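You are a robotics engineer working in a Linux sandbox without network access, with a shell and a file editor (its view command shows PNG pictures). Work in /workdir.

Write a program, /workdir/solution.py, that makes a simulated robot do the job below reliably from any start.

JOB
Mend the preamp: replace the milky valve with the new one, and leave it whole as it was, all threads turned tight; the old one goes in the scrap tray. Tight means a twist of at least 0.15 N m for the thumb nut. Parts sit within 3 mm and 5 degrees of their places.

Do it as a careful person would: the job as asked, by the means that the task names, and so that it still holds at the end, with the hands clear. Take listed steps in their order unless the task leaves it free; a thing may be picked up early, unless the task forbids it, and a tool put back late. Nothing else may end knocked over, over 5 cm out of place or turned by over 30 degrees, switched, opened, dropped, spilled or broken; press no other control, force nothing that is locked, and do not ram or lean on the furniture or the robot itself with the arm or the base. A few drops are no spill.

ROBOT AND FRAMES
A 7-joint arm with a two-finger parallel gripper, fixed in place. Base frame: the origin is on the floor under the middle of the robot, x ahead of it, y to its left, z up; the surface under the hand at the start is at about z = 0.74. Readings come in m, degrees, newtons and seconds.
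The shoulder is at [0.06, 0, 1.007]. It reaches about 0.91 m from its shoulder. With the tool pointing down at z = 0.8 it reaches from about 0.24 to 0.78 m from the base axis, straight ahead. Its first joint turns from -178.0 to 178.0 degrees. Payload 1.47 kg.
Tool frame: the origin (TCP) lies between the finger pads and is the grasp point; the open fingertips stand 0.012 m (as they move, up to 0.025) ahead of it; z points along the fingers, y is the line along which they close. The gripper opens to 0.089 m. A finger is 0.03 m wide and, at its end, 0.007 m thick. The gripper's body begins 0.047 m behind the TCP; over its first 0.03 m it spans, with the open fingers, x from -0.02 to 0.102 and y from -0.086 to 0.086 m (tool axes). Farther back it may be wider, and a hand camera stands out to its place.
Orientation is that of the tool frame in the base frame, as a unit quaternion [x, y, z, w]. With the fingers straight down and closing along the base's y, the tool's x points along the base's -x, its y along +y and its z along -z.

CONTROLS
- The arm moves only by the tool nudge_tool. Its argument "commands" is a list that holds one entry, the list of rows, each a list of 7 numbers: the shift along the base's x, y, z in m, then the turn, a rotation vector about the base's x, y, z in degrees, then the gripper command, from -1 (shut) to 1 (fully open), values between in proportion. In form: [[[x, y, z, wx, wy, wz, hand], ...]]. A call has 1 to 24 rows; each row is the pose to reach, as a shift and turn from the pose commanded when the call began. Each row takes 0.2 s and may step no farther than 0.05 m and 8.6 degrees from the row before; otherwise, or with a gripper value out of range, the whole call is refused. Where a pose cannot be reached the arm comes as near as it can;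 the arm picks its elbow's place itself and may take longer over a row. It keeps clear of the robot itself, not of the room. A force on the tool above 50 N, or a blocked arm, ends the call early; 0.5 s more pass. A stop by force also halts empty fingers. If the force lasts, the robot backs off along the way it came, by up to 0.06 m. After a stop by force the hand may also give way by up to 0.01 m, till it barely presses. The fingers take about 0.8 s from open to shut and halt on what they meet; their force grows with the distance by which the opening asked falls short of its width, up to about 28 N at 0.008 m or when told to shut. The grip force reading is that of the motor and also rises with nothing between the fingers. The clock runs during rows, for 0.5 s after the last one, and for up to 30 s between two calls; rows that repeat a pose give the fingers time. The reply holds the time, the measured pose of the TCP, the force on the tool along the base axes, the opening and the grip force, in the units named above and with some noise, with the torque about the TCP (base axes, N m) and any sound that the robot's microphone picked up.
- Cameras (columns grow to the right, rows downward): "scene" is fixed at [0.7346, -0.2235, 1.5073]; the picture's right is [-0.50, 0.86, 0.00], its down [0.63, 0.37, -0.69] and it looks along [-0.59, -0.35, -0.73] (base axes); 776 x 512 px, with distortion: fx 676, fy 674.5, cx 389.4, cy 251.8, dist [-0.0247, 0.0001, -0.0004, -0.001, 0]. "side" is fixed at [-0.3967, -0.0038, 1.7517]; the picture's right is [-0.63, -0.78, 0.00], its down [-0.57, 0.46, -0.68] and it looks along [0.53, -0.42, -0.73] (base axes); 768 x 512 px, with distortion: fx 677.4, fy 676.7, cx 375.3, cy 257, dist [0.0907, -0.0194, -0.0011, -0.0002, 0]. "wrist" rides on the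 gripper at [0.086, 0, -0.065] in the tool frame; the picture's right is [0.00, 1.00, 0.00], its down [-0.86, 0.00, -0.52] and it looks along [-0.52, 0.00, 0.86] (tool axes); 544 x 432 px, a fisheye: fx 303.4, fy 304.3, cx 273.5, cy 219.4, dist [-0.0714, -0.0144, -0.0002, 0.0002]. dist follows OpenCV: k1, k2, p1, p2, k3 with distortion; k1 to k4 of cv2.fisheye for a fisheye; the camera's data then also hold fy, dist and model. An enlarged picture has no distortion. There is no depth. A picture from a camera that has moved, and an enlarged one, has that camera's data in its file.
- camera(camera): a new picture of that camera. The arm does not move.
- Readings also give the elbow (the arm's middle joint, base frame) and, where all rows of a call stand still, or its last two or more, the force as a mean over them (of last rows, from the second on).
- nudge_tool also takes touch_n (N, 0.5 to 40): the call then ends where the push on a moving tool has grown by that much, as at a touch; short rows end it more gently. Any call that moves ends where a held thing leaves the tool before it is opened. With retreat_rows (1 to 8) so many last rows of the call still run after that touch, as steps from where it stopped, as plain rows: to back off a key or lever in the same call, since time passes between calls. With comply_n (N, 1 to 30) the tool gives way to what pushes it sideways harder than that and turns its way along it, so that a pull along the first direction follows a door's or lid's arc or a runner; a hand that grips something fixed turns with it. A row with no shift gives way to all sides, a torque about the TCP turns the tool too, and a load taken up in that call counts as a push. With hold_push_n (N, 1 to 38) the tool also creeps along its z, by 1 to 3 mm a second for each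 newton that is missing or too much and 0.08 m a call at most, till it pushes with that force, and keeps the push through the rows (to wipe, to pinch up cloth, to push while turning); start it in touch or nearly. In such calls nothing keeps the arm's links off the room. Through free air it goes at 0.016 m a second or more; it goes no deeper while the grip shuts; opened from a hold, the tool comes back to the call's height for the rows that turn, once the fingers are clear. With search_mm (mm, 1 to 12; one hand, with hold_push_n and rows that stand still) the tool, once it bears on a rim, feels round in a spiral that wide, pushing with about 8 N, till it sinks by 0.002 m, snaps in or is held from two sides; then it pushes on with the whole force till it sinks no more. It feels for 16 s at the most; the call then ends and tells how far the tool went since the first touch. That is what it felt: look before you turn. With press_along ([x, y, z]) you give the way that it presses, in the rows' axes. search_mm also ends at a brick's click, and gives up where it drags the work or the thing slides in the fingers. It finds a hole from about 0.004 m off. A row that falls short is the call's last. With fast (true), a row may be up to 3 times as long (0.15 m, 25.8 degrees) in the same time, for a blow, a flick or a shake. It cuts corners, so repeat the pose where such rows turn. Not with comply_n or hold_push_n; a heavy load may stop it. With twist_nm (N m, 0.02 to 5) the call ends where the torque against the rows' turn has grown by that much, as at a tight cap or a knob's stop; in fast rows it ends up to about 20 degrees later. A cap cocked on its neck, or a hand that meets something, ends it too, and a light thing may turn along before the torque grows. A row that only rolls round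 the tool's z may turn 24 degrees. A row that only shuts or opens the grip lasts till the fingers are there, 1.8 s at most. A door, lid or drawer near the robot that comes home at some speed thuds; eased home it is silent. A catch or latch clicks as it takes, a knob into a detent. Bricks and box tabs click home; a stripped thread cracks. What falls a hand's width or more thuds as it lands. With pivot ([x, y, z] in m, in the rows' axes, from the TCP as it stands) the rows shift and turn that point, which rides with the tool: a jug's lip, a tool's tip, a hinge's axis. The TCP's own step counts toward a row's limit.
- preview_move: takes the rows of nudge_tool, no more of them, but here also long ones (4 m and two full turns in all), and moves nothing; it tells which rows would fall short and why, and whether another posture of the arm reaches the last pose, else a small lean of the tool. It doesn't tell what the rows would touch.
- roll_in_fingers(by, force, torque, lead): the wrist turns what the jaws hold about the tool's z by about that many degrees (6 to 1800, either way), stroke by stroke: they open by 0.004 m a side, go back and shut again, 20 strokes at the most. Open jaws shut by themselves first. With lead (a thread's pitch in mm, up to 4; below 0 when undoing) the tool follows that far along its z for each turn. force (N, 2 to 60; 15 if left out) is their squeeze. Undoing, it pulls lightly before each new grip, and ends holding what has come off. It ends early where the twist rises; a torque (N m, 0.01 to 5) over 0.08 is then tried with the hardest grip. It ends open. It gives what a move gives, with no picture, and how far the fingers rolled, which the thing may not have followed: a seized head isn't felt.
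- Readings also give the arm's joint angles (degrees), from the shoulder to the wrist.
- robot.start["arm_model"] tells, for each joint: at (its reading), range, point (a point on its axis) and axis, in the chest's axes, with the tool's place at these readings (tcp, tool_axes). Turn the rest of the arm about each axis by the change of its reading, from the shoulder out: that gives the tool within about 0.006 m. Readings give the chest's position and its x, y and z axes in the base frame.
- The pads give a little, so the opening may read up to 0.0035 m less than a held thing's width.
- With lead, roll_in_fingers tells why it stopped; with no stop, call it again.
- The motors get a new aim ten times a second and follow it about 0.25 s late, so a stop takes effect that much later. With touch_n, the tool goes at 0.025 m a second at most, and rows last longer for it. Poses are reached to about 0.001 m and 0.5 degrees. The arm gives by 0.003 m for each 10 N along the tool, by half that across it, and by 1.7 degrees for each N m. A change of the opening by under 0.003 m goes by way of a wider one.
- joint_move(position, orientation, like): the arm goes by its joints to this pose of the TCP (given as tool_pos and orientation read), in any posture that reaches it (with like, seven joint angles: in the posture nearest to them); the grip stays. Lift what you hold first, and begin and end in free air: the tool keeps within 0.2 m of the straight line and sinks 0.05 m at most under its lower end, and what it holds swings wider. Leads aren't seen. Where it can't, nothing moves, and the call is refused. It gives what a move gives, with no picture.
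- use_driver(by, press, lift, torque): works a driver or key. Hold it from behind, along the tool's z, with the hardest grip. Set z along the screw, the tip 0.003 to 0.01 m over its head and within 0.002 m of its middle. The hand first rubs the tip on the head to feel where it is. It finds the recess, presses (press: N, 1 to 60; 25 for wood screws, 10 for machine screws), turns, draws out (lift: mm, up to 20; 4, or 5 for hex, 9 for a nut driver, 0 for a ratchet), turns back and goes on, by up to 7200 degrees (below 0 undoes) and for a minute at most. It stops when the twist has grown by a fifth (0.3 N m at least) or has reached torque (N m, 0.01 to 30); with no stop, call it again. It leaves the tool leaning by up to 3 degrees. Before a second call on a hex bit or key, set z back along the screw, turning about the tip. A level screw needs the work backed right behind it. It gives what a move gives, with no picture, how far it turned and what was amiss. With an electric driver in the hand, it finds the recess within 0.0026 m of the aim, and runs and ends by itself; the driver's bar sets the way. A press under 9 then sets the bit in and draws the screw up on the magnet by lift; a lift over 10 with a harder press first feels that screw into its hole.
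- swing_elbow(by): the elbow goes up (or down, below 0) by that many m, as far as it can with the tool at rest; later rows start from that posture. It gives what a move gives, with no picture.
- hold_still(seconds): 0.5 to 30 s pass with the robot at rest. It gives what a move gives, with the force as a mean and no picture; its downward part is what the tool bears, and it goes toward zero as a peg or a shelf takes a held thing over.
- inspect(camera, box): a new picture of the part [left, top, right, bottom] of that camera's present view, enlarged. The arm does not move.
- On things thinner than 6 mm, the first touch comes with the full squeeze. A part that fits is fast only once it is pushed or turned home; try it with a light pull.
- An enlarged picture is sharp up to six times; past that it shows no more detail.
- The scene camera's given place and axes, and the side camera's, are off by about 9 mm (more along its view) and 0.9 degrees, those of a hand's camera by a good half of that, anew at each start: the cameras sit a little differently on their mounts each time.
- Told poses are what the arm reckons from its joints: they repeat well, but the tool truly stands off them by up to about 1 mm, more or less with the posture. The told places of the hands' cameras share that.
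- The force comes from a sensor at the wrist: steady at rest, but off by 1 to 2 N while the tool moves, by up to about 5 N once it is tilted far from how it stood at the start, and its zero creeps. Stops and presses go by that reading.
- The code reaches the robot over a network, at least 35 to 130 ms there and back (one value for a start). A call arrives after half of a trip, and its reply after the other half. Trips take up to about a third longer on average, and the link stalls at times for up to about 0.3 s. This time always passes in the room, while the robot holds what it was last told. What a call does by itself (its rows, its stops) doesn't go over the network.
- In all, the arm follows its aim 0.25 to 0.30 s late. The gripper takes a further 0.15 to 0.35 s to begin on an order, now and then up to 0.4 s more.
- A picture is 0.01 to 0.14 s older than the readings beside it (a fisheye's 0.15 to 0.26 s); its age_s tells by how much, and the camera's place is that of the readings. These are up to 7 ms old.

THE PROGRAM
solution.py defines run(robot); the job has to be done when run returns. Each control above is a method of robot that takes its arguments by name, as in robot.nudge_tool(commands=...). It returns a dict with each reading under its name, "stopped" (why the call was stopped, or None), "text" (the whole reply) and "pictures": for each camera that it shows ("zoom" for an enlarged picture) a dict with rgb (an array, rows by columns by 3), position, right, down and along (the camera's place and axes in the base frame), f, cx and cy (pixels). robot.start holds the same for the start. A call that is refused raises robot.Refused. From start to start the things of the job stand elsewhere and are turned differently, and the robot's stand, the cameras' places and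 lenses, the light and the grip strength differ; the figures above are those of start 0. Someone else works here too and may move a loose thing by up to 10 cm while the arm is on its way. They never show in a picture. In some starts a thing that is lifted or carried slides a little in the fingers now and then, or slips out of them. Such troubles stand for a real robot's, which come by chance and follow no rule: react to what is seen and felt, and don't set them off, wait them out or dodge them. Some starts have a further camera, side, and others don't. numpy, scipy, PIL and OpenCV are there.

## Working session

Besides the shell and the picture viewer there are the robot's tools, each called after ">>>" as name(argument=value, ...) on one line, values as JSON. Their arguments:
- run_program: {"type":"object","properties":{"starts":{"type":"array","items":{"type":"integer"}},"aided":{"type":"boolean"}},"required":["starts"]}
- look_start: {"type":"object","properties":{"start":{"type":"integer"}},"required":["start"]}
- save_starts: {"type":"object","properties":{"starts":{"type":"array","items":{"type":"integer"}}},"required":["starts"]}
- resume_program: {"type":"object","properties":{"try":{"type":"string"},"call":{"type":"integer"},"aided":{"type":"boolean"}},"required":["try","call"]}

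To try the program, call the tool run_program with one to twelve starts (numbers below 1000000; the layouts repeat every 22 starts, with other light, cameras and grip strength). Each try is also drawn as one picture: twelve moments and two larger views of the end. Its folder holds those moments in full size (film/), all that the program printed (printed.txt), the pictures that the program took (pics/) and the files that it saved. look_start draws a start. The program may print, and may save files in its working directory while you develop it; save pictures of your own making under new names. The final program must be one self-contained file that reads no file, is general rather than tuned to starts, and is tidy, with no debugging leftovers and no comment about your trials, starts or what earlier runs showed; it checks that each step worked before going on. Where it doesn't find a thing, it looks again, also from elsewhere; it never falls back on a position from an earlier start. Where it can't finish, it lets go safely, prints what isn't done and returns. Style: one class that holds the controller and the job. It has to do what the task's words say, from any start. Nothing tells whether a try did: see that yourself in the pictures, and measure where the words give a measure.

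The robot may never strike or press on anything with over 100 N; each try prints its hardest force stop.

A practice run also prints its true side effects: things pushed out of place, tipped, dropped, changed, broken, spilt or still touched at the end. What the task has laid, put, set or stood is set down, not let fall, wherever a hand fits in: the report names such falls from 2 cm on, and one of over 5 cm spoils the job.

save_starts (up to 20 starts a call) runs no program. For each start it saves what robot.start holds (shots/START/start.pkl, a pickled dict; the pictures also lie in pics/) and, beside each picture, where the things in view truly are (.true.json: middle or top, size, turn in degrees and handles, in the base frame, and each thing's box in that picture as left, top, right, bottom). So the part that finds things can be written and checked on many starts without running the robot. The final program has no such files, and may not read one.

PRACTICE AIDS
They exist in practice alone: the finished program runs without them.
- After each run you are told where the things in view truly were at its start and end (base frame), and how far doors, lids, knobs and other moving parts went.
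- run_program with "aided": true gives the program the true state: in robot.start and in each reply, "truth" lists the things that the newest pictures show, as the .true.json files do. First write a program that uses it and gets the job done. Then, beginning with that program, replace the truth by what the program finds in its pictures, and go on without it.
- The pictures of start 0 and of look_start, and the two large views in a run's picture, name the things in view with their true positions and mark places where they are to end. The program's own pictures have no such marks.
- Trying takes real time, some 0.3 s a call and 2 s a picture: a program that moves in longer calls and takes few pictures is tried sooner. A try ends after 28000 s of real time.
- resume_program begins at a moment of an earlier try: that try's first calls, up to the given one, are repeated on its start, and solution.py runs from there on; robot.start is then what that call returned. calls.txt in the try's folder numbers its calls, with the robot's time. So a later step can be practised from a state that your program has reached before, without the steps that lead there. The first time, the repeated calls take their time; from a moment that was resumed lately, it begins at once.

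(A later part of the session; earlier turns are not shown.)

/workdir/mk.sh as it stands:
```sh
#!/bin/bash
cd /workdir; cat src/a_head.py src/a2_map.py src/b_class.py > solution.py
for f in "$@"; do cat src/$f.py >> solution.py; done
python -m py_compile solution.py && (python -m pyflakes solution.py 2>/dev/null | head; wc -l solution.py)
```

View /workdir/runs/039_start210/film.png

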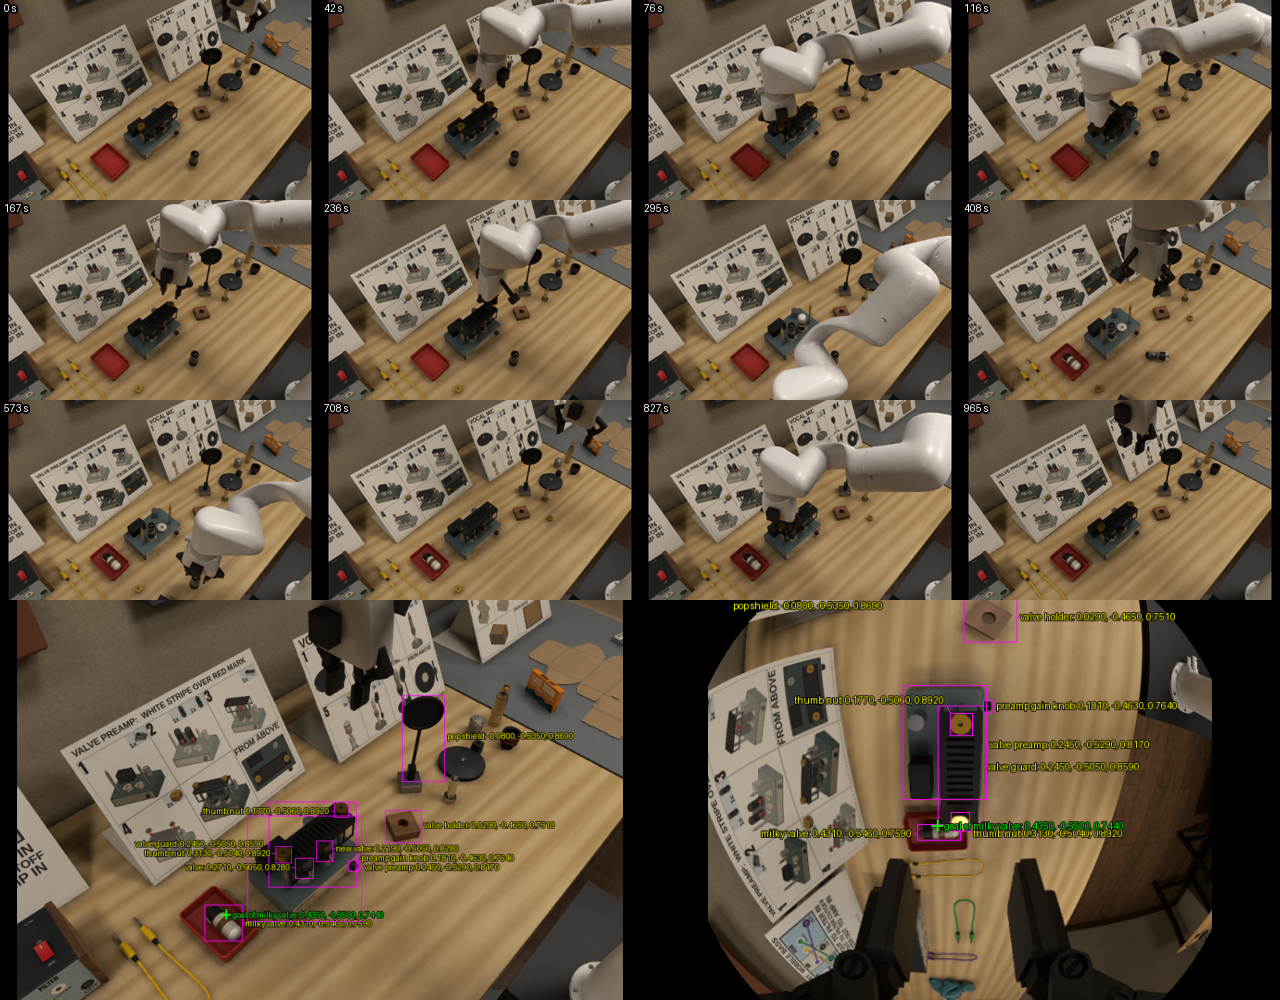

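>>> run_program(starts=[212,213,214,215,216,217,218,219,220,221,222,223])

```text
start 212: the program ran to its end; ended at 716 s after 403 calls; force stops 0; side effects: none; picture: runs/040_start212/film.png
truly, at the start (base frame, m): valve guard middle [0.496, -0.432, 0.859], turned -135.0 degrees; thumb nut middle [0.544, -0.384, 0.892], turned -135.0 degrees; thumb nut middle [0.448, -0.48, 0.892], turned -135.0 degrees; valve middle [0.514, -0.414, 0.828], turned -135.0 degrees; new valve middle [0.378, -0.599, 0.782], turned -35.0 degrees; milky valve middle [0.477, -0.45, 0.828], turned -135.0 degrees; scrap tray top [0.64, -0.342, 0.744], turned -134.0 degrees
truly, at the end (base frame, m): valve guard middle [0.494, -0.432, 0.859], turned -135.0 degrees; thumb nut middle [0.543, -0.384, 0.892], turned 101.0 degrees; thumb nut middle [0.447, -0.48, 0.892], turned 77.0 degrees; valve middle [0.514, -0.413, 0.828], turned -135.0 degrees; new valve middle [0.477, -0.45, 0.828], turned -132.0 degrees; milky valve middle [0.636, -0.338, 0.759], turned -126.0 degrees; scrap tray top [0.641, -0.343, 0.744], turned -134.0 degrees; pop shield middle [0.286, -0.682, 0.869], turned -85.0 degrees; preamp gain knob middle [0.42, -0.447, 0.764], turned to -140.0 degrees (shut -140.0, open 140.0); valve preamp middle [0.512, -0.449, 0.817], turned -135.0 degrees; valve holder middle [0.322, -0.539, 0.751], turned -99.0 degrees
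truly, parts that move: red power switch turns from -14 (shut) to 14 (open) degrees: -14 at the start, -14 to -14 on the way, -14 at the end; desktop synth cutoff knob turns from -140 (shut) to 140 (open) degrees: 75 at the start, 75 to 75 on the way, 75 at the end; preamp gain knob turns from -140 (shut) to 140 (open) degrees: -140 at the start, -140 to -140 on the way, -140 at the end; desktop synth volume knob turns from -140 (shut) to 140 (open) degrees: -60 at the start, -60 to -60 on the way, -60 at the end
The preamp is mended.

start 213: the program ran to its end; ended at 756 s after 446 calls; force stops 0; side effects: none; picture: runs/040_start213/film.png
truly, at the start (base frame, m): valve guard middle [0.556, 0.095, 0.859], turned -90.0 degrees; thumb nut middle [0.556, 0.163, 0.892], turned -90.0 degrees; thumb nut middle [0.556, 0.027, 0.892], turned -90.0 degrees; valve middle [0.556, 0.121, 0.828], turned -90.0 degrees; new valve middle [0.494, -0.13, 0.782], turned 104.0 degrees; milky valve middle [0.556, 0.069, 0.828], turned -90.0 degrees; scrap tray top [0.559, 0.291, 0.744], turned -81.0 degrees; scrap tray middle [0.559, 0.291, 0.754], turned -81.0 degrees; valve preamp middle [0.58, 0.095, 0.817], turned -90.0 degrees; yellow synth lead middle [0.565, 0.401, 0.743]; preamp gain knob middle [0.513, 0.031, 0.764], turned to -140.0 degrees (shut -140.0, open 140.0)
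truly, at the end (base frame, m): valve guard middle [0.555, 0.095, 0.859], turned -90.0 degrees; thumb nut middle [0.555, 0.163, 0.892], turned 71.0 degrees; thumb nut middle [0.555, 0.027, 0.892], turned 88.0 degrees; valve middle [0.555, 0.121, 0.828], turned -90.0 degrees; new valve middle [0.555, 0.069, 0.828], turned -90.0 degrees; milky valve middle [0.563, 0.289, 0.759], turned 108.0 degrees; scrap tray top [0.559, 0.291, 0.744], turned -81.0 degrees; pop shield middle [0.585, -0.23, 0.869], turned -40.0 degrees; valve preamp middle [0.579, 0.095, 0.817], turned -90.0 degrees; preamp gain knob middle [0.513, 0.031, 0.764], turned to -140.0 degrees (shut -140.0, open 140.0); valve holder middle [0.606, -0.092, 0.751], turned -73.0 degrees; leaflet middle [0.849, 0.104, 0.873], turned -88.0 degrees
truly, parts that move: preamp gain knob turns from -140 (shut) to 140 (open) degrees: -140 at the start, -140 to -140 on the way, -140 at the end; red power switch turns from -14 (shut) to 14 (open) degrees: -14 at the start, -14 to -14 on the way, -14 at the end; desktop synth cutoff knob turns from -140 (shut) to 140 (open) degrees: 75 at the start, 75 to 75 on the way, 75 at the end; desktop synth volume knob turns from -140 (shut) to 140 (open) degrees: -60 at the start, -60 to -60 on the way, -60 at the end
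Setback: the left nut is not where it was thought to be.
The preamp is mended.

start 214: the program ran to its end; ended at 711 s after 396 calls; force stops 0; side effects: none; picture: runs/040_start214/film.png
truly, at the start (base frame, m): valve guard middle [0.556, 0.095, 0.859], turned -90.0 degrees; thumb nut middle [0.556, 0.163, 0.892], turned -90.0 degrees; thumb nut middle [0.556, 0.027, 0.892], turned -90.0 degrees; valve middle [0.556, 0.121, 0.828], turned -90.0 degrees; new valve middle [0.484, -0.152, 0.782], turned -136.0 degrees; milky valve middle [0.556, 0.069, 0.828], turned -90.0 degrees; scrap tray top [0.545, 0.293, 0.744], turned -63.0 degrees; pop shield middle [0.585, -0.23, 0.869], turned -40.0 degrees; preamp gain knob middle [0.513, 0.031, 0.764], turned to -140.0 degrees (shut -140.0, open 140.0); valve preamp middle [0.58, 0.095, 0.817], turned -90.0 degrees; stand stem middle [0.495, -0.26, 0.78], turned -90.0 degrees; valve holder middle [0.667, -0.071, 0.751], turned -78.0 degrees; shield holder middle [0.585, -0.23, 0.752], turned -40.0 degrees
truly, at the end (base frame, m): valve guard middle [0.556, 0.095, 0.859], turned -90.0 degrees; thumb nut middle [0.555, 0.163, 0.892], turned -21.0 degrees; thumb nut middle [0.556, 0.027, 0.892], turned 105.0 degrees; valve middle [0.555, 0.121, 0.828], turned -90.0 degrees; new valve middle [0.555, 0.069, 0.828], turned -90.0 degrees; milky valve middle [0.549, 0.295, 0.759], turned 126.0 degrees; scrap tray top [0.544, 0.293, 0.744], turned -63.0 degrees; pop shield middle [0.585, -0.23, 0.869], turned -40.0 degrees; valve preamp middle [0.579, 0.095, 0.817], turned -90.0 degrees; preamp gain knob middle [0.513, 0.031, 0.764], turned to -140.0 degrees (shut -140.0, open 140.0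); valve holder middle [0.667, -0.071, 0.751], turned -78.0 degrees
truly, parts that move: preamp gain knob turns from -140 (shut) to 140 (open) degrees: -140 at the start, -140 to -140 on the way, -140 at the end; red power switch turns from -14 (shut) to 14 (open) degrees: -14 at the start, -14 to -14 on the way, -14 at the end; desktop synth cutoff knob turns from -140 (shut) to 140 (open) degrees: 75 at the start, 75 to 75 on the way, 75 at the end; desktop synth volume knob turns from -140 (shut) to 140 (open) degrees: -60 at the start, -60 to -60 on the way, -60 at the end
The preamp is mended.

start 215: the program ran to its end; ended at 732 s after 424 calls; force stops 0; side effects: none; picture: runs/040_start215/film.png
truly, at the start (base frame, m): valve guard middle [0.248, -0.609, 0.859], turned -135.0 degrees; thumb nut middle [0.296, -0.561, 0.892], turned -135.0 degrees; thumb nut middle [0.2, -0.657, 0.892], turned -135.0 degrees; valve middle [0.266, -0.59, 0.828], turned -135.0 degrees; new valve middle [0.045, -0.647, 0.782], turned 118.0 degrees; milky valve middle [0.23, -0.627, 0.828], turned -135.0 degrees; scrap tray top [0.391, -0.516, 0.744], turned -124.0 degrees; scrap tray middle [0.391, -0.516, 0.754], turned -124.0 degrees; valve preamp middle [0.265, -0.626, 0.817], turned -135.0 degrees; preamp gain knob middle [0.173, -0.624, 0.764], turned to -140.0 degrees (shut -140.0, open 140.0); yellow synth lead middle [0.471, -0.399, 0.743]
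truly, at the end (base frame, m): valve guard middle [0.248, -0.609, 0.859], turned -135.0 degrees; thumb nut middle [0.296, -0.56, 0.892], turned 90.0 degrees; thumb nut middle [0.2, -0.657, 0.892], turned 64.0 degrees; valve middle [0.266, -0.59, 0.828], turned -135.0 degrees; new valve middle [0.229, -0.627, 0.828], turned -135.0 degrees; milky valve middle [0.386, -0.516, 0.759], turned 47.0 degrees; scrap tray top [0.392, -0.518, 0.744], turned -124.0 degrees; preamp gain knob middle [0.172, -0.624, 0.764], turned to -140.0 degrees (shut -140.0, open 140.0); valve preamp middle [0.265, -0.626, 0.817], turned -135.0 degrees; pop shield middle [0.039, -0.859, 0.869], turned -85.0 degrees
truly, parts that move: preamp gain knob turns from -140 (shut) to 140 (open) degrees: -140 at the start, -140 to -140 on the way, -140 at the end; red power switch turns from -14 (shut) to 14 (open) degrees: -14 at the start, -14 to -14 on the way, -14 at the end; desktop synth cutoff knob turns from -140 (shut) to 140 (open) degrees: 75 at the start, 75 to 75 on the way, 75 at the end; desktop synth volume knob turns from -140 (shut) to 140 (open) degrees: -60 at the start, -60 to -60 on the way, -60 at the end
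Setback: the left nut slipped out of the fingers.
The preamp is mended.

start 216: the program ran to its end; ended at 758 s after 417 calls; force stops 0; side effects: none; picture: runs/040_start216/film.png
truly, at the start (base frame, m): valve guard middle [0.496, -0.432, 0.859], turned -135.0 degrees; thumb nut middle [0.544, -0.384, 0.892], turned -135.0 degrees; thumb nut middle [0.447, -0.48, 0.892], turned -135.0 degrees; valve middle [0.514, -0.414, 0.828], turned -135.0 degrees; new valve middle [0.464, -0.583, 0.782], turned -31.0 degrees; milky valve middle [0.477, -0.451, 0.828], turned -135.0 degrees; scrap tray top [0.605, -0.26, 0.744], turned -126.0 degrees; scrap tray middle [0.605, -0.26, 0.754], turned -126.0 degrees; preamp gain knob middle [0.42, -0.447, 0.764], turned to -140.0 degrees (shut -140.0, open 140.0); valve preamp middle [0.513, -0.449, 0.817], turned -135.0 degrees
truly, at the end (base frame, m): valve guard middle [0.495, -0.432, 0.859], turned -135.0 degrees; thumb nut middle [0.543, -0.384, 0.892], turned 73.0 degrees; thumb nut middle [0.447, -0.48, 0.892], turned 66.0 degrees; valve middle [0.513, -0.414, 0.828], turned -135.0 degrees; new valve middle [0.477, -0.45, 0.828], turned -132.0 degrees; milky valve middle [0.611, -0.266, 0.759], turned 62.0 degrees; scrap tray top [0.604, -0.259, 0.744], turned -126.0 degrees; pop shield middle [0.286, -0.682, 0.869], turned -85.0 degrees; preamp gain knob middle [0.42, -0.447, 0.764], turned to -140.0 degrees (shut -140.0, open 140.0); valve preamp middle [0.512, -0.449, 0.817], turned -135.0 degrees; valve holder middle [0.372, -0.527, 0.751], turned -165.0 degrees
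truly, parts that move: preamp gain knob turns from -140 (shut) to 140 (open) degrees: -140 at the start, -140 to -140 on the way, -140 at the end; red power switch turns from -14 (shut) to 14 (open) degrees: -14 at the start, -14 to -14 on the way, -14 at the end; desktop synth cutoff knob turns from -140 (shut) to 140 (open) degrees: 75 at the start, 75 to 75 on the way, 75 at the end; desktop synth volume knob turns from -140 (shut) to 140 (open) degrees: -60 at the start, -60 to -60 on the way, -60 at the end
The preamp is mended.

start 217: the program ran to its end; ended at 1020 s after 645 calls; force stops 0; side effects: none; picture: runs/040_start217/film.png
truly, at the start (base frame, m): valve guard middle [0.496, -0.361, 0.859], turned -135.0 degrees; thumb nut middle [0.544, -0.313, 0.892], turned -135.0 degrees; thumb nut middle [0.448, -0.409, 0.892], turned -135.0 degrees; valve middle [0.514, -0.343, 0.828], turned -135.0 degrees; new valve middle [0.392, -0.482, 0.782], turned 45.0 degrees; milky valve middle [0.477, -0.38, 0.828], turned -135.0 degrees; scrap tray top [0.632, -0.261, 0.744], turned -138.0 degrees; valve holder middle [0.39, -0.329, 0.751], turned -161.0 degrees; preamp gain knob middle [0.42, -0.376, 0.764], turned to -140.0 degrees (shut -140.0, open 140.0); valve preamp middle [0.513, -0.378, 0.817], turned -135.0 degrees
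truly, at the end (base frame, m): valve guard middle [0.495, -0.362, 0.859], turned -135.0 degrees; thumb nut middle [0.544, -0.313, 0.892], turned -65.0 degrees; thumb nut middle [0.447, -0.409, 0.892], turned 131.0 degrees; valve middle [0.514, -0.342, 0.828], turned -135.0 degrees; new valve middle [0.477, -0.379, 0.828], turned -136.0 degrees; milky valve middle [0.628, -0.261, 0.759], turned 33.0 degrees; scrap tray top [0.633, -0.262, 0.744], turned -138.0 degrees; pop shield middle [0.286, -0.612, 0.869], turned -85.0 degrees; valve preamp middle [0.512, -0.378, 0.817], turned -135.0 degrees; preamp gain knob middle [0.42, -0.376, 0.764], turned to -140.0 degrees (shut -140.0, open 140.0); valve holder middle [0.39, -0.329, 0.751], turned -161.0 degrees; leaflet middle [0.692, -0.503, 0.873], turned -131.0 degrees
truly, parts that move: preamp gain knob turns from -140 (shut) to 140 (open) degrees: -140 at the start, -140 to -140 on the way, -140 at the end; red power switch turns from -14 (shut) to 14 (open) degrees: -14 at the start, -14 to -14 on the way, -14 at the end; desktop synth cutoff knob turns from -140 (shut) to 140 (open) degrees: 75 at the start, 75 to 75 on the way, 75 at the end; desktop synth volume knob turns from -140 (shut) to 140 (open) degrees: -60 at the start, -60 to -60 on the way, -60 at the end
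Setback: the stripe of the new valve is not over the mark.
Setback: the stripe of the new valve is not over the mark.
Setback: the right nut is not where it was thought to be.
The preamp is mended.

start 218: the program ran to its end; ended at 736 s after 432 calls; force stops 0; side effects: none; picture: runs/040_start218/film.png
truly, at the start (base frame, m): valve guard middle [0.195, -0.506, 0.859], turned -180.0 degrees; thumb nut middle [0.263, -0.506, 0.892], turned -180.0 degrees; thumb nut middle [0.127, -0.506, 0.892], turned -180.0 degrees; valve middle [0.221, -0.506, 0.828], turned -180.0 degrees; new valve middle [0.001, -0.522, 0.782], turned -140.0 degrees; milky valve middle [0.169, -0.506, 0.828], turned -180.0 degrees; scrap tray top [0.381, -0.44, 0.744], turned 158.0 degrees; pop shield middle [-0.13, -0.535, 0.869], turned -130.0 degrees; preamp gain knob middle [0.131, -0.463, 0.764], turned to -140.0 degrees (shut -140.0, open 140.0); stand stem middle [-0.16, -0.445, 0.78], turned 180.0 degrees; valve preamp middle [0.195, -0.53, 0.817], turned -180.0 degrees; shield holder middle [-0.13, -0.535, 0.752], turned -130.0 degrees; valve holder middle [0.036, -0.613, 0.751], turned 152.0 degrees
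truly, at the end (base frame, m): valve guard middle [0.195, -0.505, 0.859], turned -180.0 degrees; thumb nut middle [0.263, -0.505, 0.892], turned 39.0 degrees; thumb nut middle [0.127, -0.506, 0.892], turned 48.0 degrees; valve middle [0.221, -0.505, 0.828], turned -180.0 degrees; new valve middle [0.169, -0.506, 0.828], turned -179.0 degrees; milky valve middle [0.381, -0.435, 0.759], turned -31.0 degrees; scrap tray top [0.382, -0.441, 0.744], turned 158.0 degrees; pop shield middle [-0.13, -0.535, 0.869], turned -130.0 degrees; valve preamp middle [0.195, -0.529, 0.817], turned -180.0 degrees; preamp gain knob middle [0.131, -0.463, 0.764], turned to -140.0 degrees (shut -140.0, open 140.0); valve holder middle [0.036, -0.613, 0.751], turned 152.0 degrees
truly, parts that move: preamp gain knob turns from -140 (shut) to 140 (open) degrees: -140 at the start, -140 to -140 on the way, -140 at the end; red power switch turns from -14 (shut) to 14 (open) degrees: -14 at the start, -14 to -14 on the way, -14 at the end; desktop synth cutoff knob turns from -140 (shut) to 140 (open) degrees: 75 at the start, 75 to 75 on the way, 75 at the end; desktop synth volume knob turns from -140 (shut) to 140 (open) degrees: -60 at the start, -60 to -60 on the way, -60 at the end
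Setback: the guard is not where it was thought to be.
The preamp is mended.

start 219: the program ran to its end; ended at 761 s after 436 calls; force stops 0; side effects: none; picture: runs/040_start219/film.png
truly, at the start (base frame, m): valve guard middle [0.531, -0.326, 0.859], turned -135.0 degrees; thumb nut middle [0.579, -0.278, 0.892], turned -135.0 degrees; thumb nut middle [0.483, -0.374, 0.892], turned -135.0 degrees; valve middle [0.549, -0.308, 0.828], turned -135.0 degrees; new valve middle [0.45, -0.242, 0.782], turned -110.0 degrees; milky valve middle [0.513, -0.344, 0.828], turned -135.0 degrees; scrap tray top [0.648, -0.19, 0.744], turned -122.0 degrees; preamp gain knob middle [0.456, -0.341, 0.764], turned to -140.0 degrees (shut -140.0, open 140.0)
truly, at the end (base frame, m): valve guard middle [0.53, -0.326, 0.859], turned -135.0 degrees; thumb nut middle [0.579, -0.278, 0.892], turned 76.0 degrees; thumb nut middle [0.482, -0.374, 0.892], turned 64.0 degrees; valve middle [0.549, -0.308, 0.828], turned -135.0 degrees; new valve middle [0.512, -0.344, 0.828], turned -135.0 degrees; milky valve middle [0.651, -0.189, 0.759], turned -131.0 degrees; scrap tray top [0.647, -0.19, 0.744], turned -122.0 degrees; pop shield middle [0.322, -0.576, 0.869], turned -85.0 degrees; valve preamp middle [0.547, -0.343, 0.817], turned -135.0 degrees; preamp gain knob middle [0.455, -0.341, 0.764], turned to -140.0 degrees (shut -140.0, open 140.0); valve holder middle [0.441, -0.465, 0.751], turned -162.0 degrees
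truly, parts that move: preamp gain knob turns from -140 (shut) to 140 (open) degrees: -140 at the start, -140 to -140 on the way, -140 at the end; red power switch turns from -14 (shut) to 14 (open) degrees: -14 at the start, -14 to -14 on the way, -14 at the end; desktop synth cutoff knob turns from -140 (shut) to 140 (open) degrees: 75 at the start, 75 to 75 on the way, 75 at the end; desktop synth volume knob turns from -140 (shut) to 140 (open) degrees: -60 at the start, -60 to -60 on the way, -60 at the end
Setback: the left nut is not where it was thought to be.
The preamp is mended.

start 220: the program ran to its end; ended at 733 s after 411 calls; force stops 0; side effects: none; picture: runs/040_start220/film.png
truly, at the start (base frame, m): valve guard middle [0.195, -0.506, 0.859], turned -180.0 degrees; thumb nut middle [0.263, -0.506, 0.892], turned -180.0 degrees; thumb nut middle [0.127, -0.506, 0.892], turned -180.0 degrees; valve middle [0.221, -0.506, 0.828], turned -180.0 degrees; new valve middle [0.077, -0.345, 0.782], turned 108.0 degrees; milky valve middle [0.169, -0.506, 0.828], turned -180.0 degrees; scrap tray top [0.385, -0.537, 0.744], turned -167.0 degrees; pop shield middle [-0.13, -0.535, 0.869], turned -130.0 degrees; stand stem middle [-0.16, -0.445, 0.78], turned 180.0 degrees; valve holder middle [-0.007, -0.445, 0.751], turned -149.0 degrees; shield holder middle [-0.13, -0.535, 0.752], turned -130.0 degrees; preamp gain knob middle [0.131, -0.463, 0.764], turned to -140.0 degrees (shut -140.0, open 140.0); stand base middle [-0.278, -0.49, 0.758], turned -180.0 degrees; valve preamp middle [0.195, -0.53, 0.817], turned -180.0 degrees
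truly, at the end (base frame, m): valve guard middle [0.195, -0.506, 0.859], turned 180.0 degrees; thumb nut middle [0.263, -0.506, 0.892], turned -140.0 degrees; thumb nut middle [0.127, -0.505, 0.892], turned 33.0 degrees; valve middle [0.221, -0.505, 0.828], turned 180.0 degrees; new valve middle [0.169, -0.505, 0.828], turned -179.0 degrees; milky valve middle [0.385, -0.542, 0.759], turned 22.0 degrees; scrap tray top [0.385, -0.536, 0.744], turned -167.0 degrees; pop shield middle [-0.13, -0.535, 0.869], turned -130.0 degrees; valve preamp middle [0.195, -0.529, 0.817], turned 180.0 degrees; preamp gain knob middle [0.131, -0.462, 0.764], turned to -140.0 degrees (shut -140.0, open 140.0); valve holder middle [-0.007, -0.445, 0.751], turned -149.0 degrees
truly, parts that move: preamp gain knob turns from -140 (shut) to 140 (open) degrees: -140 at the start, -140 to -140 on the way, -140 at the end; red power switch turns from -14 (shut) to 14 (open) degrees: -14 at the start, -14 to -14 on the way, -14 at the end; desktop synth cutoff knob turns from -140 (shut) to 140 (open) degrees: 75 at the start, 75 to 75 on the way, 75 at the end; desktop synth volume knob turns from -140 (shut) to 140 (open) degrees: -60 at the start, -60 to -60 on the way, -60 at the end
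The preamp is mended.

start 221: the program ran to its end; ended at 864 s after 520 calls; force stops 0; side effects: none; picture: runs/040_start221/film.png
truly, at the start (base frame, m): valve guard middle [0.566, -0.291, 0.859], turned -135.0 degrees; thumb nut middle [0.614, -0.243, 0.892], turned -135.0 degrees; thumb nut middle [0.518, -0.339, 0.892], turned -135.0 degrees; valve middle [0.585, -0.272, 0.828], turned -135.0 degrees; new valve middle [0.43, -0.33, 0.755], turned 158.0 degrees; milky valve middle [0.548, -0.309, 0.828], turned -135.0 degrees; scrap tray top [0.716, -0.174, 0.744], turned -162.0 degrees; pop shield middle [0.357, -0.541, 0.869], turned -85.0 degrees; stand stem middle [0.272, -0.499, 0.78], turned -135.0 degrees; stand base middle [0.22, -0.614, 0.758], turned -135.0 degrees; shield holder middle [0.357, -0.541, 0.752], turned -85.0 degrees; preamp gain knob middle [0.491, -0.306, 0.764], turned to -140.0 degrees (shut -140.0, open 140.0); valve holder middle [0.431, -0.234, 0.751], turned -112.0 degrees
truly, at the end (base frame, m): valve guard middle [0.565, -0.29, 0.859], turned -135.0 degrees; thumb nut middle [0.614, -0.242, 0.892], turned -63.0 degrees; thumb nut middle [0.518, -0.338, 0.892], turned -157.0 degrees; valve middle [0.584, -0.271, 0.828], turned -135.0 degrees; new valve middle [0.547, -0.308, 0.828], turned -135.0 degrees; milky valve middle [0.715, -0.171, 0.759], turned 9.0 degrees; scrap tray top [0.717, -0.174, 0.744], turned -162.0 degrees; pop shield middle [0.357, -0.541, 0.869], turned -85.0 degrees; valve preamp middle [0.583, -0.307, 0.817], turned -135.0 degrees; preamp gain knob middle [0.49, -0.305, 0.764], turned to -140.0 degrees (shut -140.0, open 140.0); valve holder middle [0.431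, -0.234, 0.751], turned -112.0 degrees
truly, parts that move: preamp gain knob turns from -140 (shut) to 140 (open) degrees: -140 at the start, -140 to -140 on the way, -140 at the end; red power switch turns from -14 (shut) to 14 (open) degrees: -14 at the start, -14 to -14 on the way, -14 at the end; desktop synth cutoff knob turns from -140 (shut) to 140 (open) degrees: 75 at the start, 75 to 75 on the way, 75 at the end
The preamp is mended.

start 222: the program ran to its end; ended at 874 s after 519 calls; force stops 0; side effects: none; picture: runs/040_start222/film.png
truly, at the start (base frame, m): valve guard middle [0.566, -0.291, 0.859], turned -135.0 degrees; thumb nut middle [0.614, -0.243, 0.892], turned -135.0 degrees; thumb nut middle [0.518, -0.339, 0.892], turned -135.0 degrees; valve middle [0.585, -0.272, 0.828], turned -135.0 degrees; new valve middle [0.384, -0.203, 0.782], turned 132.0 degrees; milky valve middle [0.548, -0.309, 0.828], turned -135.0 degrees; scrap tray top [0.672, -0.127, 0.744], turned -125.0 degrees
truly, at the end (base frame, m): valve guard middle [0.564, -0.289, 0.859], turned -134.0 degrees; thumb nut middle [0.612, -0.24, 0.892], turned -64.0 degrees; thumb nut middle [0.518, -0.338, 0.892], turned 27.0 degrees; valve middle [0.583, -0.27, 0.828], turned -134.0 degrees; new valve middle [0.547, -0.307, 0.828], turned -134.0 degrees; milky valve middle [0.675, -0.129, 0.76], turned 75.0 degrees; scrap tray top [0.671, -0.126, 0.744], turned -125.0 degrees; pop shield middle [0.357, -0.541, 0.869], turned -85.0 degrees; valve preamp middle [0.582, -0.305, 0.817], turned -134.0 degrees; preamp gain knob middle [0.49, -0.305, 0.764], turned to -140.0 degrees (shut -140.0, open 140.0); valve holder middle [0.412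, -0.411, 0.751], turned -145.0 degrees
truly, parts that move: red power switch turns from -14 (shut) to 14 (open) degrees: -14 at the start, -14 to -14 on the way, -14 at the end; desktop synth cutoff knob turns from -140 (shut) to 140 (open) degrees: 75 at the start, 75 to 75 on the way, 75 at the end; preamp gain knob turns from -140 (shut) to 140 (open) degrees: -140 at the start, -140 to -140 on the way, -140 at the end; desktop synth volume knob turns from -140 (shut) to 140 (open) degrees: -60 at the start, -60 to -60 on the way, -60 at the end
Setback: the preamp is not where it was.
Setback: the preamp cannot be made out.
Setback: the preamp cannot be made out.
Setback: the preamp cannot be made out.
The preamp is mended.

start 223: the program ran to its end; ended at 801 s after 465 calls; force stops 0; side effects: none; picture: runs/040_start223/film.png
truly, at the start (base frame, m): valve guard middle [0.566, -0.291, 0.859], turned -135.0 degrees; thumb nut middle [0.614, -0.243, 0.892], turned -135.0 degrees; thumb nut middle [0.518, -0.339, 0.892], turned -135.0 degrees; valve middle [0.585, -0.272, 0.828], turned -135.0 degrees; new valve middle [0.435, -0.285, 0.782], turned 124.0 degrees; milky valve middle [0.548, -0.309, 0.828], turned -135.0 degrees; scrap tray top [0.725, -0.18, 0.744], turned -137.0 degrees; preamp gain knob middle [0.491, -0.306, 0.764], turned to -140.0 degrees (shut -140.0, open 140.0); valve preamp middle [0.583, -0.308, 0.817], turned -135.0 degrees; scrap tray middle [0.725, -0.18, 0.754], turned -137.0 degrees; pop shield middle [0.357, -0.541, 0.869], turned -85.0 degrees
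truly, at the end (base frame, m): valve guard middle [0.566, -0.291, 0.859], turned -135.0 degrees; thumb nut middle [0.614, -0.242, 0.892], turned 91.0 degrees; thumb nut middle [0.518, -0.339, 0.892], turned 77.0 degrees; valve middle [0.584, -0.272, 0.828], turned -135.0 degrees; new valve middle [0.548, -0.309, 0.828], turned -135.0 degrees; milky valve middle [0.722, -0.18, 0.759], turned 35.0 degrees; scrap tray top [0.725, -0.181, 0.744], turned -137.0 degrees; pop shield middle [0.357, -0.541, 0.869], turned -85.0 degrees; valve preamp middle [0.583, -0.307, 0.817], turned -135.0 degrees; preamp gain knob middle [0.491, -0.306, 0.764], turned to -140.0 degrees (shut -140.0, open 140.0); valve holder middle [0.509, -0.486, 0.751], turned -161.0 degrees
truly, parts that move: preamp gain knob turns from -140 (shut) to 140 (open) degrees: -140 at the start, -140 to -140 on the way, -140 at the end; red power switch turns from -14 (shut) to 14 (open) degrees: -14 at the start, -14 to -14 on the way, -14 at the end; desktop synth cutoff knob turns from -140 (shut) to 140 (open) degrees: 75 at the start, 75 to 75 on the way, 75 at the end
Setback: the guard is not where it was thought to be.
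Setback: the guard slipped out of the fingers.
The preamp is mended.
```

```bash
cd /workdir && ./mk.sh z_dev
```

```text
1953 solution.py
```

>>> run_program(starts=[217,222], aided=true)

```text
start 217: the program ran to its end; ended at 659 s after 392 calls; force stops 0; side effects: none; picture: runs/041_start217/film.png
truly, at the start (base frame, m): valve guard middle [0.496, -0.361, 0.859], turned -135.0 degrees; thumb nut middle [0.544, -0.313, 0.892], turned -135.0 degrees; thumb nut middle [0.448, -0.409, 0.892], turned -135.0 degrees; valve middle [0.514, -0.343, 0.828], turned -135.0 degrees; new valve middle [0.392, -0.482, 0.782], turned 45.0 degrees; milky valve middle [0.477, -0.38, 0.828], turned -135.0 degrees; scrap tray top [0.632, -0.261, 0.744], turned -138.0 degrees; valve holder middle [0.39, -0.329, 0.751], turned -161.0 degrees; preamp gain knob middle [0.42, -0.376, 0.764], turned to -140.0 degrees (shut -140.0, open 140.0); valve preamp middle [0.513, -0.378, 0.817], turned -135.0 degrees
truly, at the end (base frame, m): valve guard middle [0.495, -0.362, 0.859], turned -135.0 degrees; thumb nut middle [0.544, -0.313, 0.892], turned -100.0 degrees; thumb nut middle [0.447, -0.409, 0.892], turned 83.0 degrees; valve middle [0.514, -0.343, 0.828], turned -135.0 degrees; new valve middle [0.477, -0.379, 0.828], turned -135.0 degrees; milky valve middle [0.628, -0.259, 0.759], turned 34.0 degrees; scrap tray top [0.633, -0.261, 0.744], turned -138.0 degrees; pop shield middle [0.286, -0.612, 0.869], turned -85.0 degrees; valve preamp middle [0.512, -0.378, 0.817], turned -135.0 degrees; preamp gain knob middle [0.42, -0.376, 0.764], turned to -140.0 degrees (shut -140.0, open 140.0); valve holder middle [0.39, -0.329, 0.751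], turned -161.0 degrees; leaflet middle [0.692, -0.503, 0.873], turned -131.0 degrees
truly, parts that move: preamp gain knob turns from -140 (shut) to 140 (open) degrees: -140 at the start, -140 to -140 on the way, -140 at the end; red power switch turns from -14 (shut) to 14 (open) degrees: -14 at the start, -14 to -14 on the way, -14 at the end; desktop synth cutoff knob turns from -140 (shut) to 140 (open) degrees: 75 at the start, 75 to 75 on the way, 75 at the end; desktop synth volume knob turns from -140 (shut) to 140 (open) degrees: -60 at the start, -60 to -60 on the way, -60 at the end
The preamp is mended.
clock 658.7 real 788 looks 49

start 222: the program ran to its end; ended at 658 s after 388 calls; force stops 0; side effects: none; picture: runs/041_start222/film.png
truly, at the start (base frame, m): valve guard middle [0.566, -0.291, 0.859], turned -135.0 degrees; thumb nut middle [0.614, -0.243, 0.892], turned -135.0 degrees; thumb nut middle [0.518, -0.339, 0.892], turned -135.0 degrees; valve middle [0.585, -0.272, 0.828], turned -135.0 degrees; new valve middle [0.384, -0.203, 0.782], turned 132.0 degrees; milky valve middle [0.548, -0.309, 0.828], turned -135.0 degrees; scrap tray top [0.672, -0.127, 0.744], turned -125.0 degrees
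truly, at the end (base frame, m): valve guard middle [0.566, -0.291, 0.859], turned -135.0 degrees; thumb nut middle [0.614, -0.242, 0.892], turned -44.0 degrees; thumb nut middle [0.518, -0.338, 0.892], turned 64.0 degrees; valve middle [0.584, -0.272, 0.828], turned -135.0 degrees; new valve middle [0.548, -0.309, 0.828], turned -136.0 degrees; milky valve middle [0.676, -0.131, 0.759], turned 64.0 degrees; scrap tray top [0.671, -0.126, 0.744], turned -125.0 degrees; pop shield middle [0.357, -0.541, 0.869], turned -85.0 degrees; valve preamp middle [0.583, -0.307, 0.817], turned -135.0 degrees; preamp gain knob middle [0.491, -0.305, 0.764], turned to -140.0 degrees (shut -140.0, open 140.0); valve holder middle [0.412, -0.411, 0.751], turned -145.0 degrees
truly, parts that move: red power switch turns from -14 (shut) to 14 (open) degrees: -14 at the start, -14 to -14 on the way, -14 at the end; desktop synth cutoff knob turns from -140 (shut) to 140 (open) degrees: 75 at the start, 75 to 75 on the way, 75 at the end; preamp gain knob turns from -140 (shut) to 140 (open) degrees: -140 at the start, -140 to -140 on the way, -140 at the end; desktop synth volume knob turns from -140 (shut) to 140 (open) degrees: -60 at the start, -60 to -60 on the way, -60 at the end
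The preamp is mended.
clock 657.9 real 766 looks 49
```

```bash
cd /workdir && cp good_039.py solution.py && ls runs/040_start217/pics | grep png | tr '\n' ' '; echo; ls runs/040_start222/pics | grep png | tr '\n' ' '; echo; cat runs/040_start222/pics/$(ls runs/040_start222/pics | grep json | tail -1); grep -v nudge runs/040_start222/calls.txt | awk '{printf "%s:%d%s ", $1,$2,substr($4,1,1)}'; echo; grep -v nudge runs/040_start217/calls.txt | awk '{printf "%s:%d%s ", $1,$2,substr($4,1,1)}'
```

```text
000_scene.png 000_side.png 000_wrist.png 008_wrist.png 011_wrist.png 013_wrist.png 016_wrist.png 018_wrist.png 020_wrist.png 023_wrist.png 025_wrist.png 027_wrist.png 031_wrist.png 034_wrist.png 036_wrist.png 039_wrist.png 045_wrist.png 104_zoom.png 116_wrist.png 171_zoom.png 181_wrist.png 192_wrist.png 202_wrist.png 206_wrist.png 209_wrist.png 213_wrist.png 227_wrist.png 231_zoom.png 244_wrist.png 245_wrist.png 249_zoom.png 252_zoom.png 255_wrist.png 259_wrist.png 263_zoom.png 269_wrist.png 270_zoom.png 271_zoom.png 283_zoom.png 286_wrist.png 296_wrist.png 297_zoom.png 298_zoom.png 311_zoom.png 314_wrist.png 323_wrist.png 324_zoom.png 325_zoom.png 337_zoom.png 340_wrist.png 350_wrist.png 351_zoom.png 352_zoom.png 366_wrist.png 368_wrist.png 371_wrist.png 373_wrist.png 375_wrist.png 377_wrist.png 379_wrist.png 381_wrist.png 383_wrist.png 388_zoom.png 391_wrist.png 400_wrist.png 401_zoom.png 402_zoom.png 415_zoom.png 418_wrist.png 427_wrist.png 428_zoom.png 429_zoom.png 441_zoom.png 444_wrist.png 453_wrist.png 454_zoom.png 455_zoom.png 470_wrist.png 472_wrist.png 474_wrist.png 476_wrist.png 478_wrist.png 480_wrist.png 482_wrist.png 485_wrist.png 487_wrist.png 491_zoom.png 494_wrist.png 503_wrist.png 504_zoom.png 505_zoom.png 517_zoom.png 520_wrist.png 523_wrist.png 526_wrist.png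 532_wrist.png 540_wrist.png 543_wrist.png 546_wrist.png 549_wrist.png 555_zoom.png 606_wrist.png 609_wrist.png 612_wrist.png 620_wrist.png 622_wrist.png 624_wrist.png 626_wrist.png 628_wrist.png 630_wrist.png 632_wrist.png 634_wrist.png 636_wrist.png 639_wrist.png 642_wrist.png 646_wrist.png 653_zoom.png 
000_scene.png 000_side.png 000_wrist.png 007_wrist.png 009_wrist.png 012_wrist.png 014_wrist.png 017_wrist.png 019_wrist.png 022_wrist.png 028_wrist.png 030_wrist.png 034_wrist.png 037_wrist.png 039_wrist.png 041_wrist.png 048_wrist.png 108_zoom.png 120_wrist.png 174_zoom.png 184_wrist.png 195_wrist.png 206_wrist.png 209_wrist.png 217_wrist.png 219_wrist.png 221_wrist.png 224_wrist.png 226_wrist.png 228_wrist.png 230_wrist.png 232_wrist.png 234_wrist.png 241_wrist.png 243_wrist.png 245_wrist.png 248_wrist.png 254_wrist.png 258_wrist.png 265_wrist.png 267_wrist.png 269_wrist.png 276_wrist.png 278_wrist.png 280_wrist.png 282_wrist.png 284_wrist.png 286_wrist.png 288_wrist.png 290_wrist.png 292_wrist.png 299_wrist.png 301_wrist.png 303_wrist.png 306_wrist.png 311_wrist.png 313_wrist.png 316_wrist.png 318_wrist.png 320_wrist.png 325_wrist.png 327_wrist.png 329_wrist.png 331_wrist.png 334_wrist.png 338_wrist.png 341_wrist.png 345_wrist.png 357_wrist.png 360_zoom.png 372_wrist.png 373_wrist.png 377_zoom.png 380_zoom.png 383_wrist.png 387_wrist.png 391_zoom.png 396_wrist.png 397_zoom.png 398_zoom.png 410_zoom.png 413_wrist.png 416_wrist.png 419_wrist.png 425_wrist.png 434_wrist.png 437_wrist.png 440_wrist.png 443_wrist.png 449_zoom.png 500_wrist.png 503_wrist.png 506_wrist.png 513_zoom.png 
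{"position": [0.5552, -0.2606, 1.0075], "right": [0.8932, -0.4497, -0.0013], "down": [-0.3847, -0.7658, 0.5153], "along": [-0.2326, -0.4598, -0.857], "f": 1072.5, "cx": 252.3, "cy": -137.2, "age_s": 0.232}2:3j 6:11c 8:13c 10:15c 12:19c 14:22c 16:25c 18:30c 20:33j 23:36c 25:39c 28:43c 30:47c 32:49c 34:52c 38:62c 85:153i 95:171c 142:261i 151:274c 161:290c 171:305c 174:314c 176:318j 181:328c 183:330c 185:332c 187:337c 189:339c 191:341c 193:345c 195:348c 197:350c 199:354j 203:359c 205:361c 207:363c 210:372c 212:375j 215:379c 219:391c 221:394j 225:404c 227:406c 229:408c 231:411j 235:415c 237:417c 239:419c 241:423c 243:425c 245:427c 247:431c 249:433c 251:435c 253:438j 257:442c 259:445c 261:447c 264:456c 268:468c 270:470c 273:480c 275:483c 277:485c 281:494c 283:498c 285:500c 287:503c 290:511c 293:520c 296:523c 300:529c 311:548c 314:550i 326:568c 327:568c 331:574i 333:577i 336:581c 340:585c 344:590i 349:598c 350:598i 351:598i 362:614i 365:617c 368:622c 371:624c 377:634c 385:647c 388:650c 391:654c 394:658c 400:667i 448:754c 451:759c 454:763c 461:777i 519:873j 
2:1j 7:12c 9:15c 11:17c 13:21c 15:23c 17:25c 19:29c 21:32c 23:34c 26:39c 28:42c 30:44c 32:48c 36:59c 83:146i 93:164c 140:253i 149:266c 159:281c 168:294c 171:303c 174:306c 178:312c 191:336c 194:338i 206:357c 207:357c 211:362i 214:367i 217:372c 220:375c 224:381i 230:391c 231:391i 232:391i 243:408i 246:411c 255:423c 256:423i 257:423i 269:440i 272:444c 281:455c 282:455i 283:456i 294:472i 297:475c 306:487c 307:487i 308:487i 318:503j 322:509c 324:511c 326:514c 328:518c 330:520c 332:523c 334:527c 336:529c 338:531c 342:546i 345:549c 354:561c 355:561i 356:561i 368:579i 371:582c 380:594c 381:594i 382:594i 393:610i 396:613c 405:625c 406:625i 407:625i 417:642j 421:647c 423:649c 425:652c 427:656c 429:658c 431:661c 433:665c 435:667c 437:670c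 441:684i 444:688c 453:700c 454:700i 455:700i 466:716i 469:719c 472:723c 475:726c 481:736c 488:747c 491:751c 494:755c 497:758c 503:768i 552:856c 555:861c 558:864c 560:869j 565:878c 567:880c 569:883c 571:887c 573:889c 575:892c 577:896c 579:898c 581:900c 584:908c 587:914c 590:917c 597:933i 645:1020j 
```

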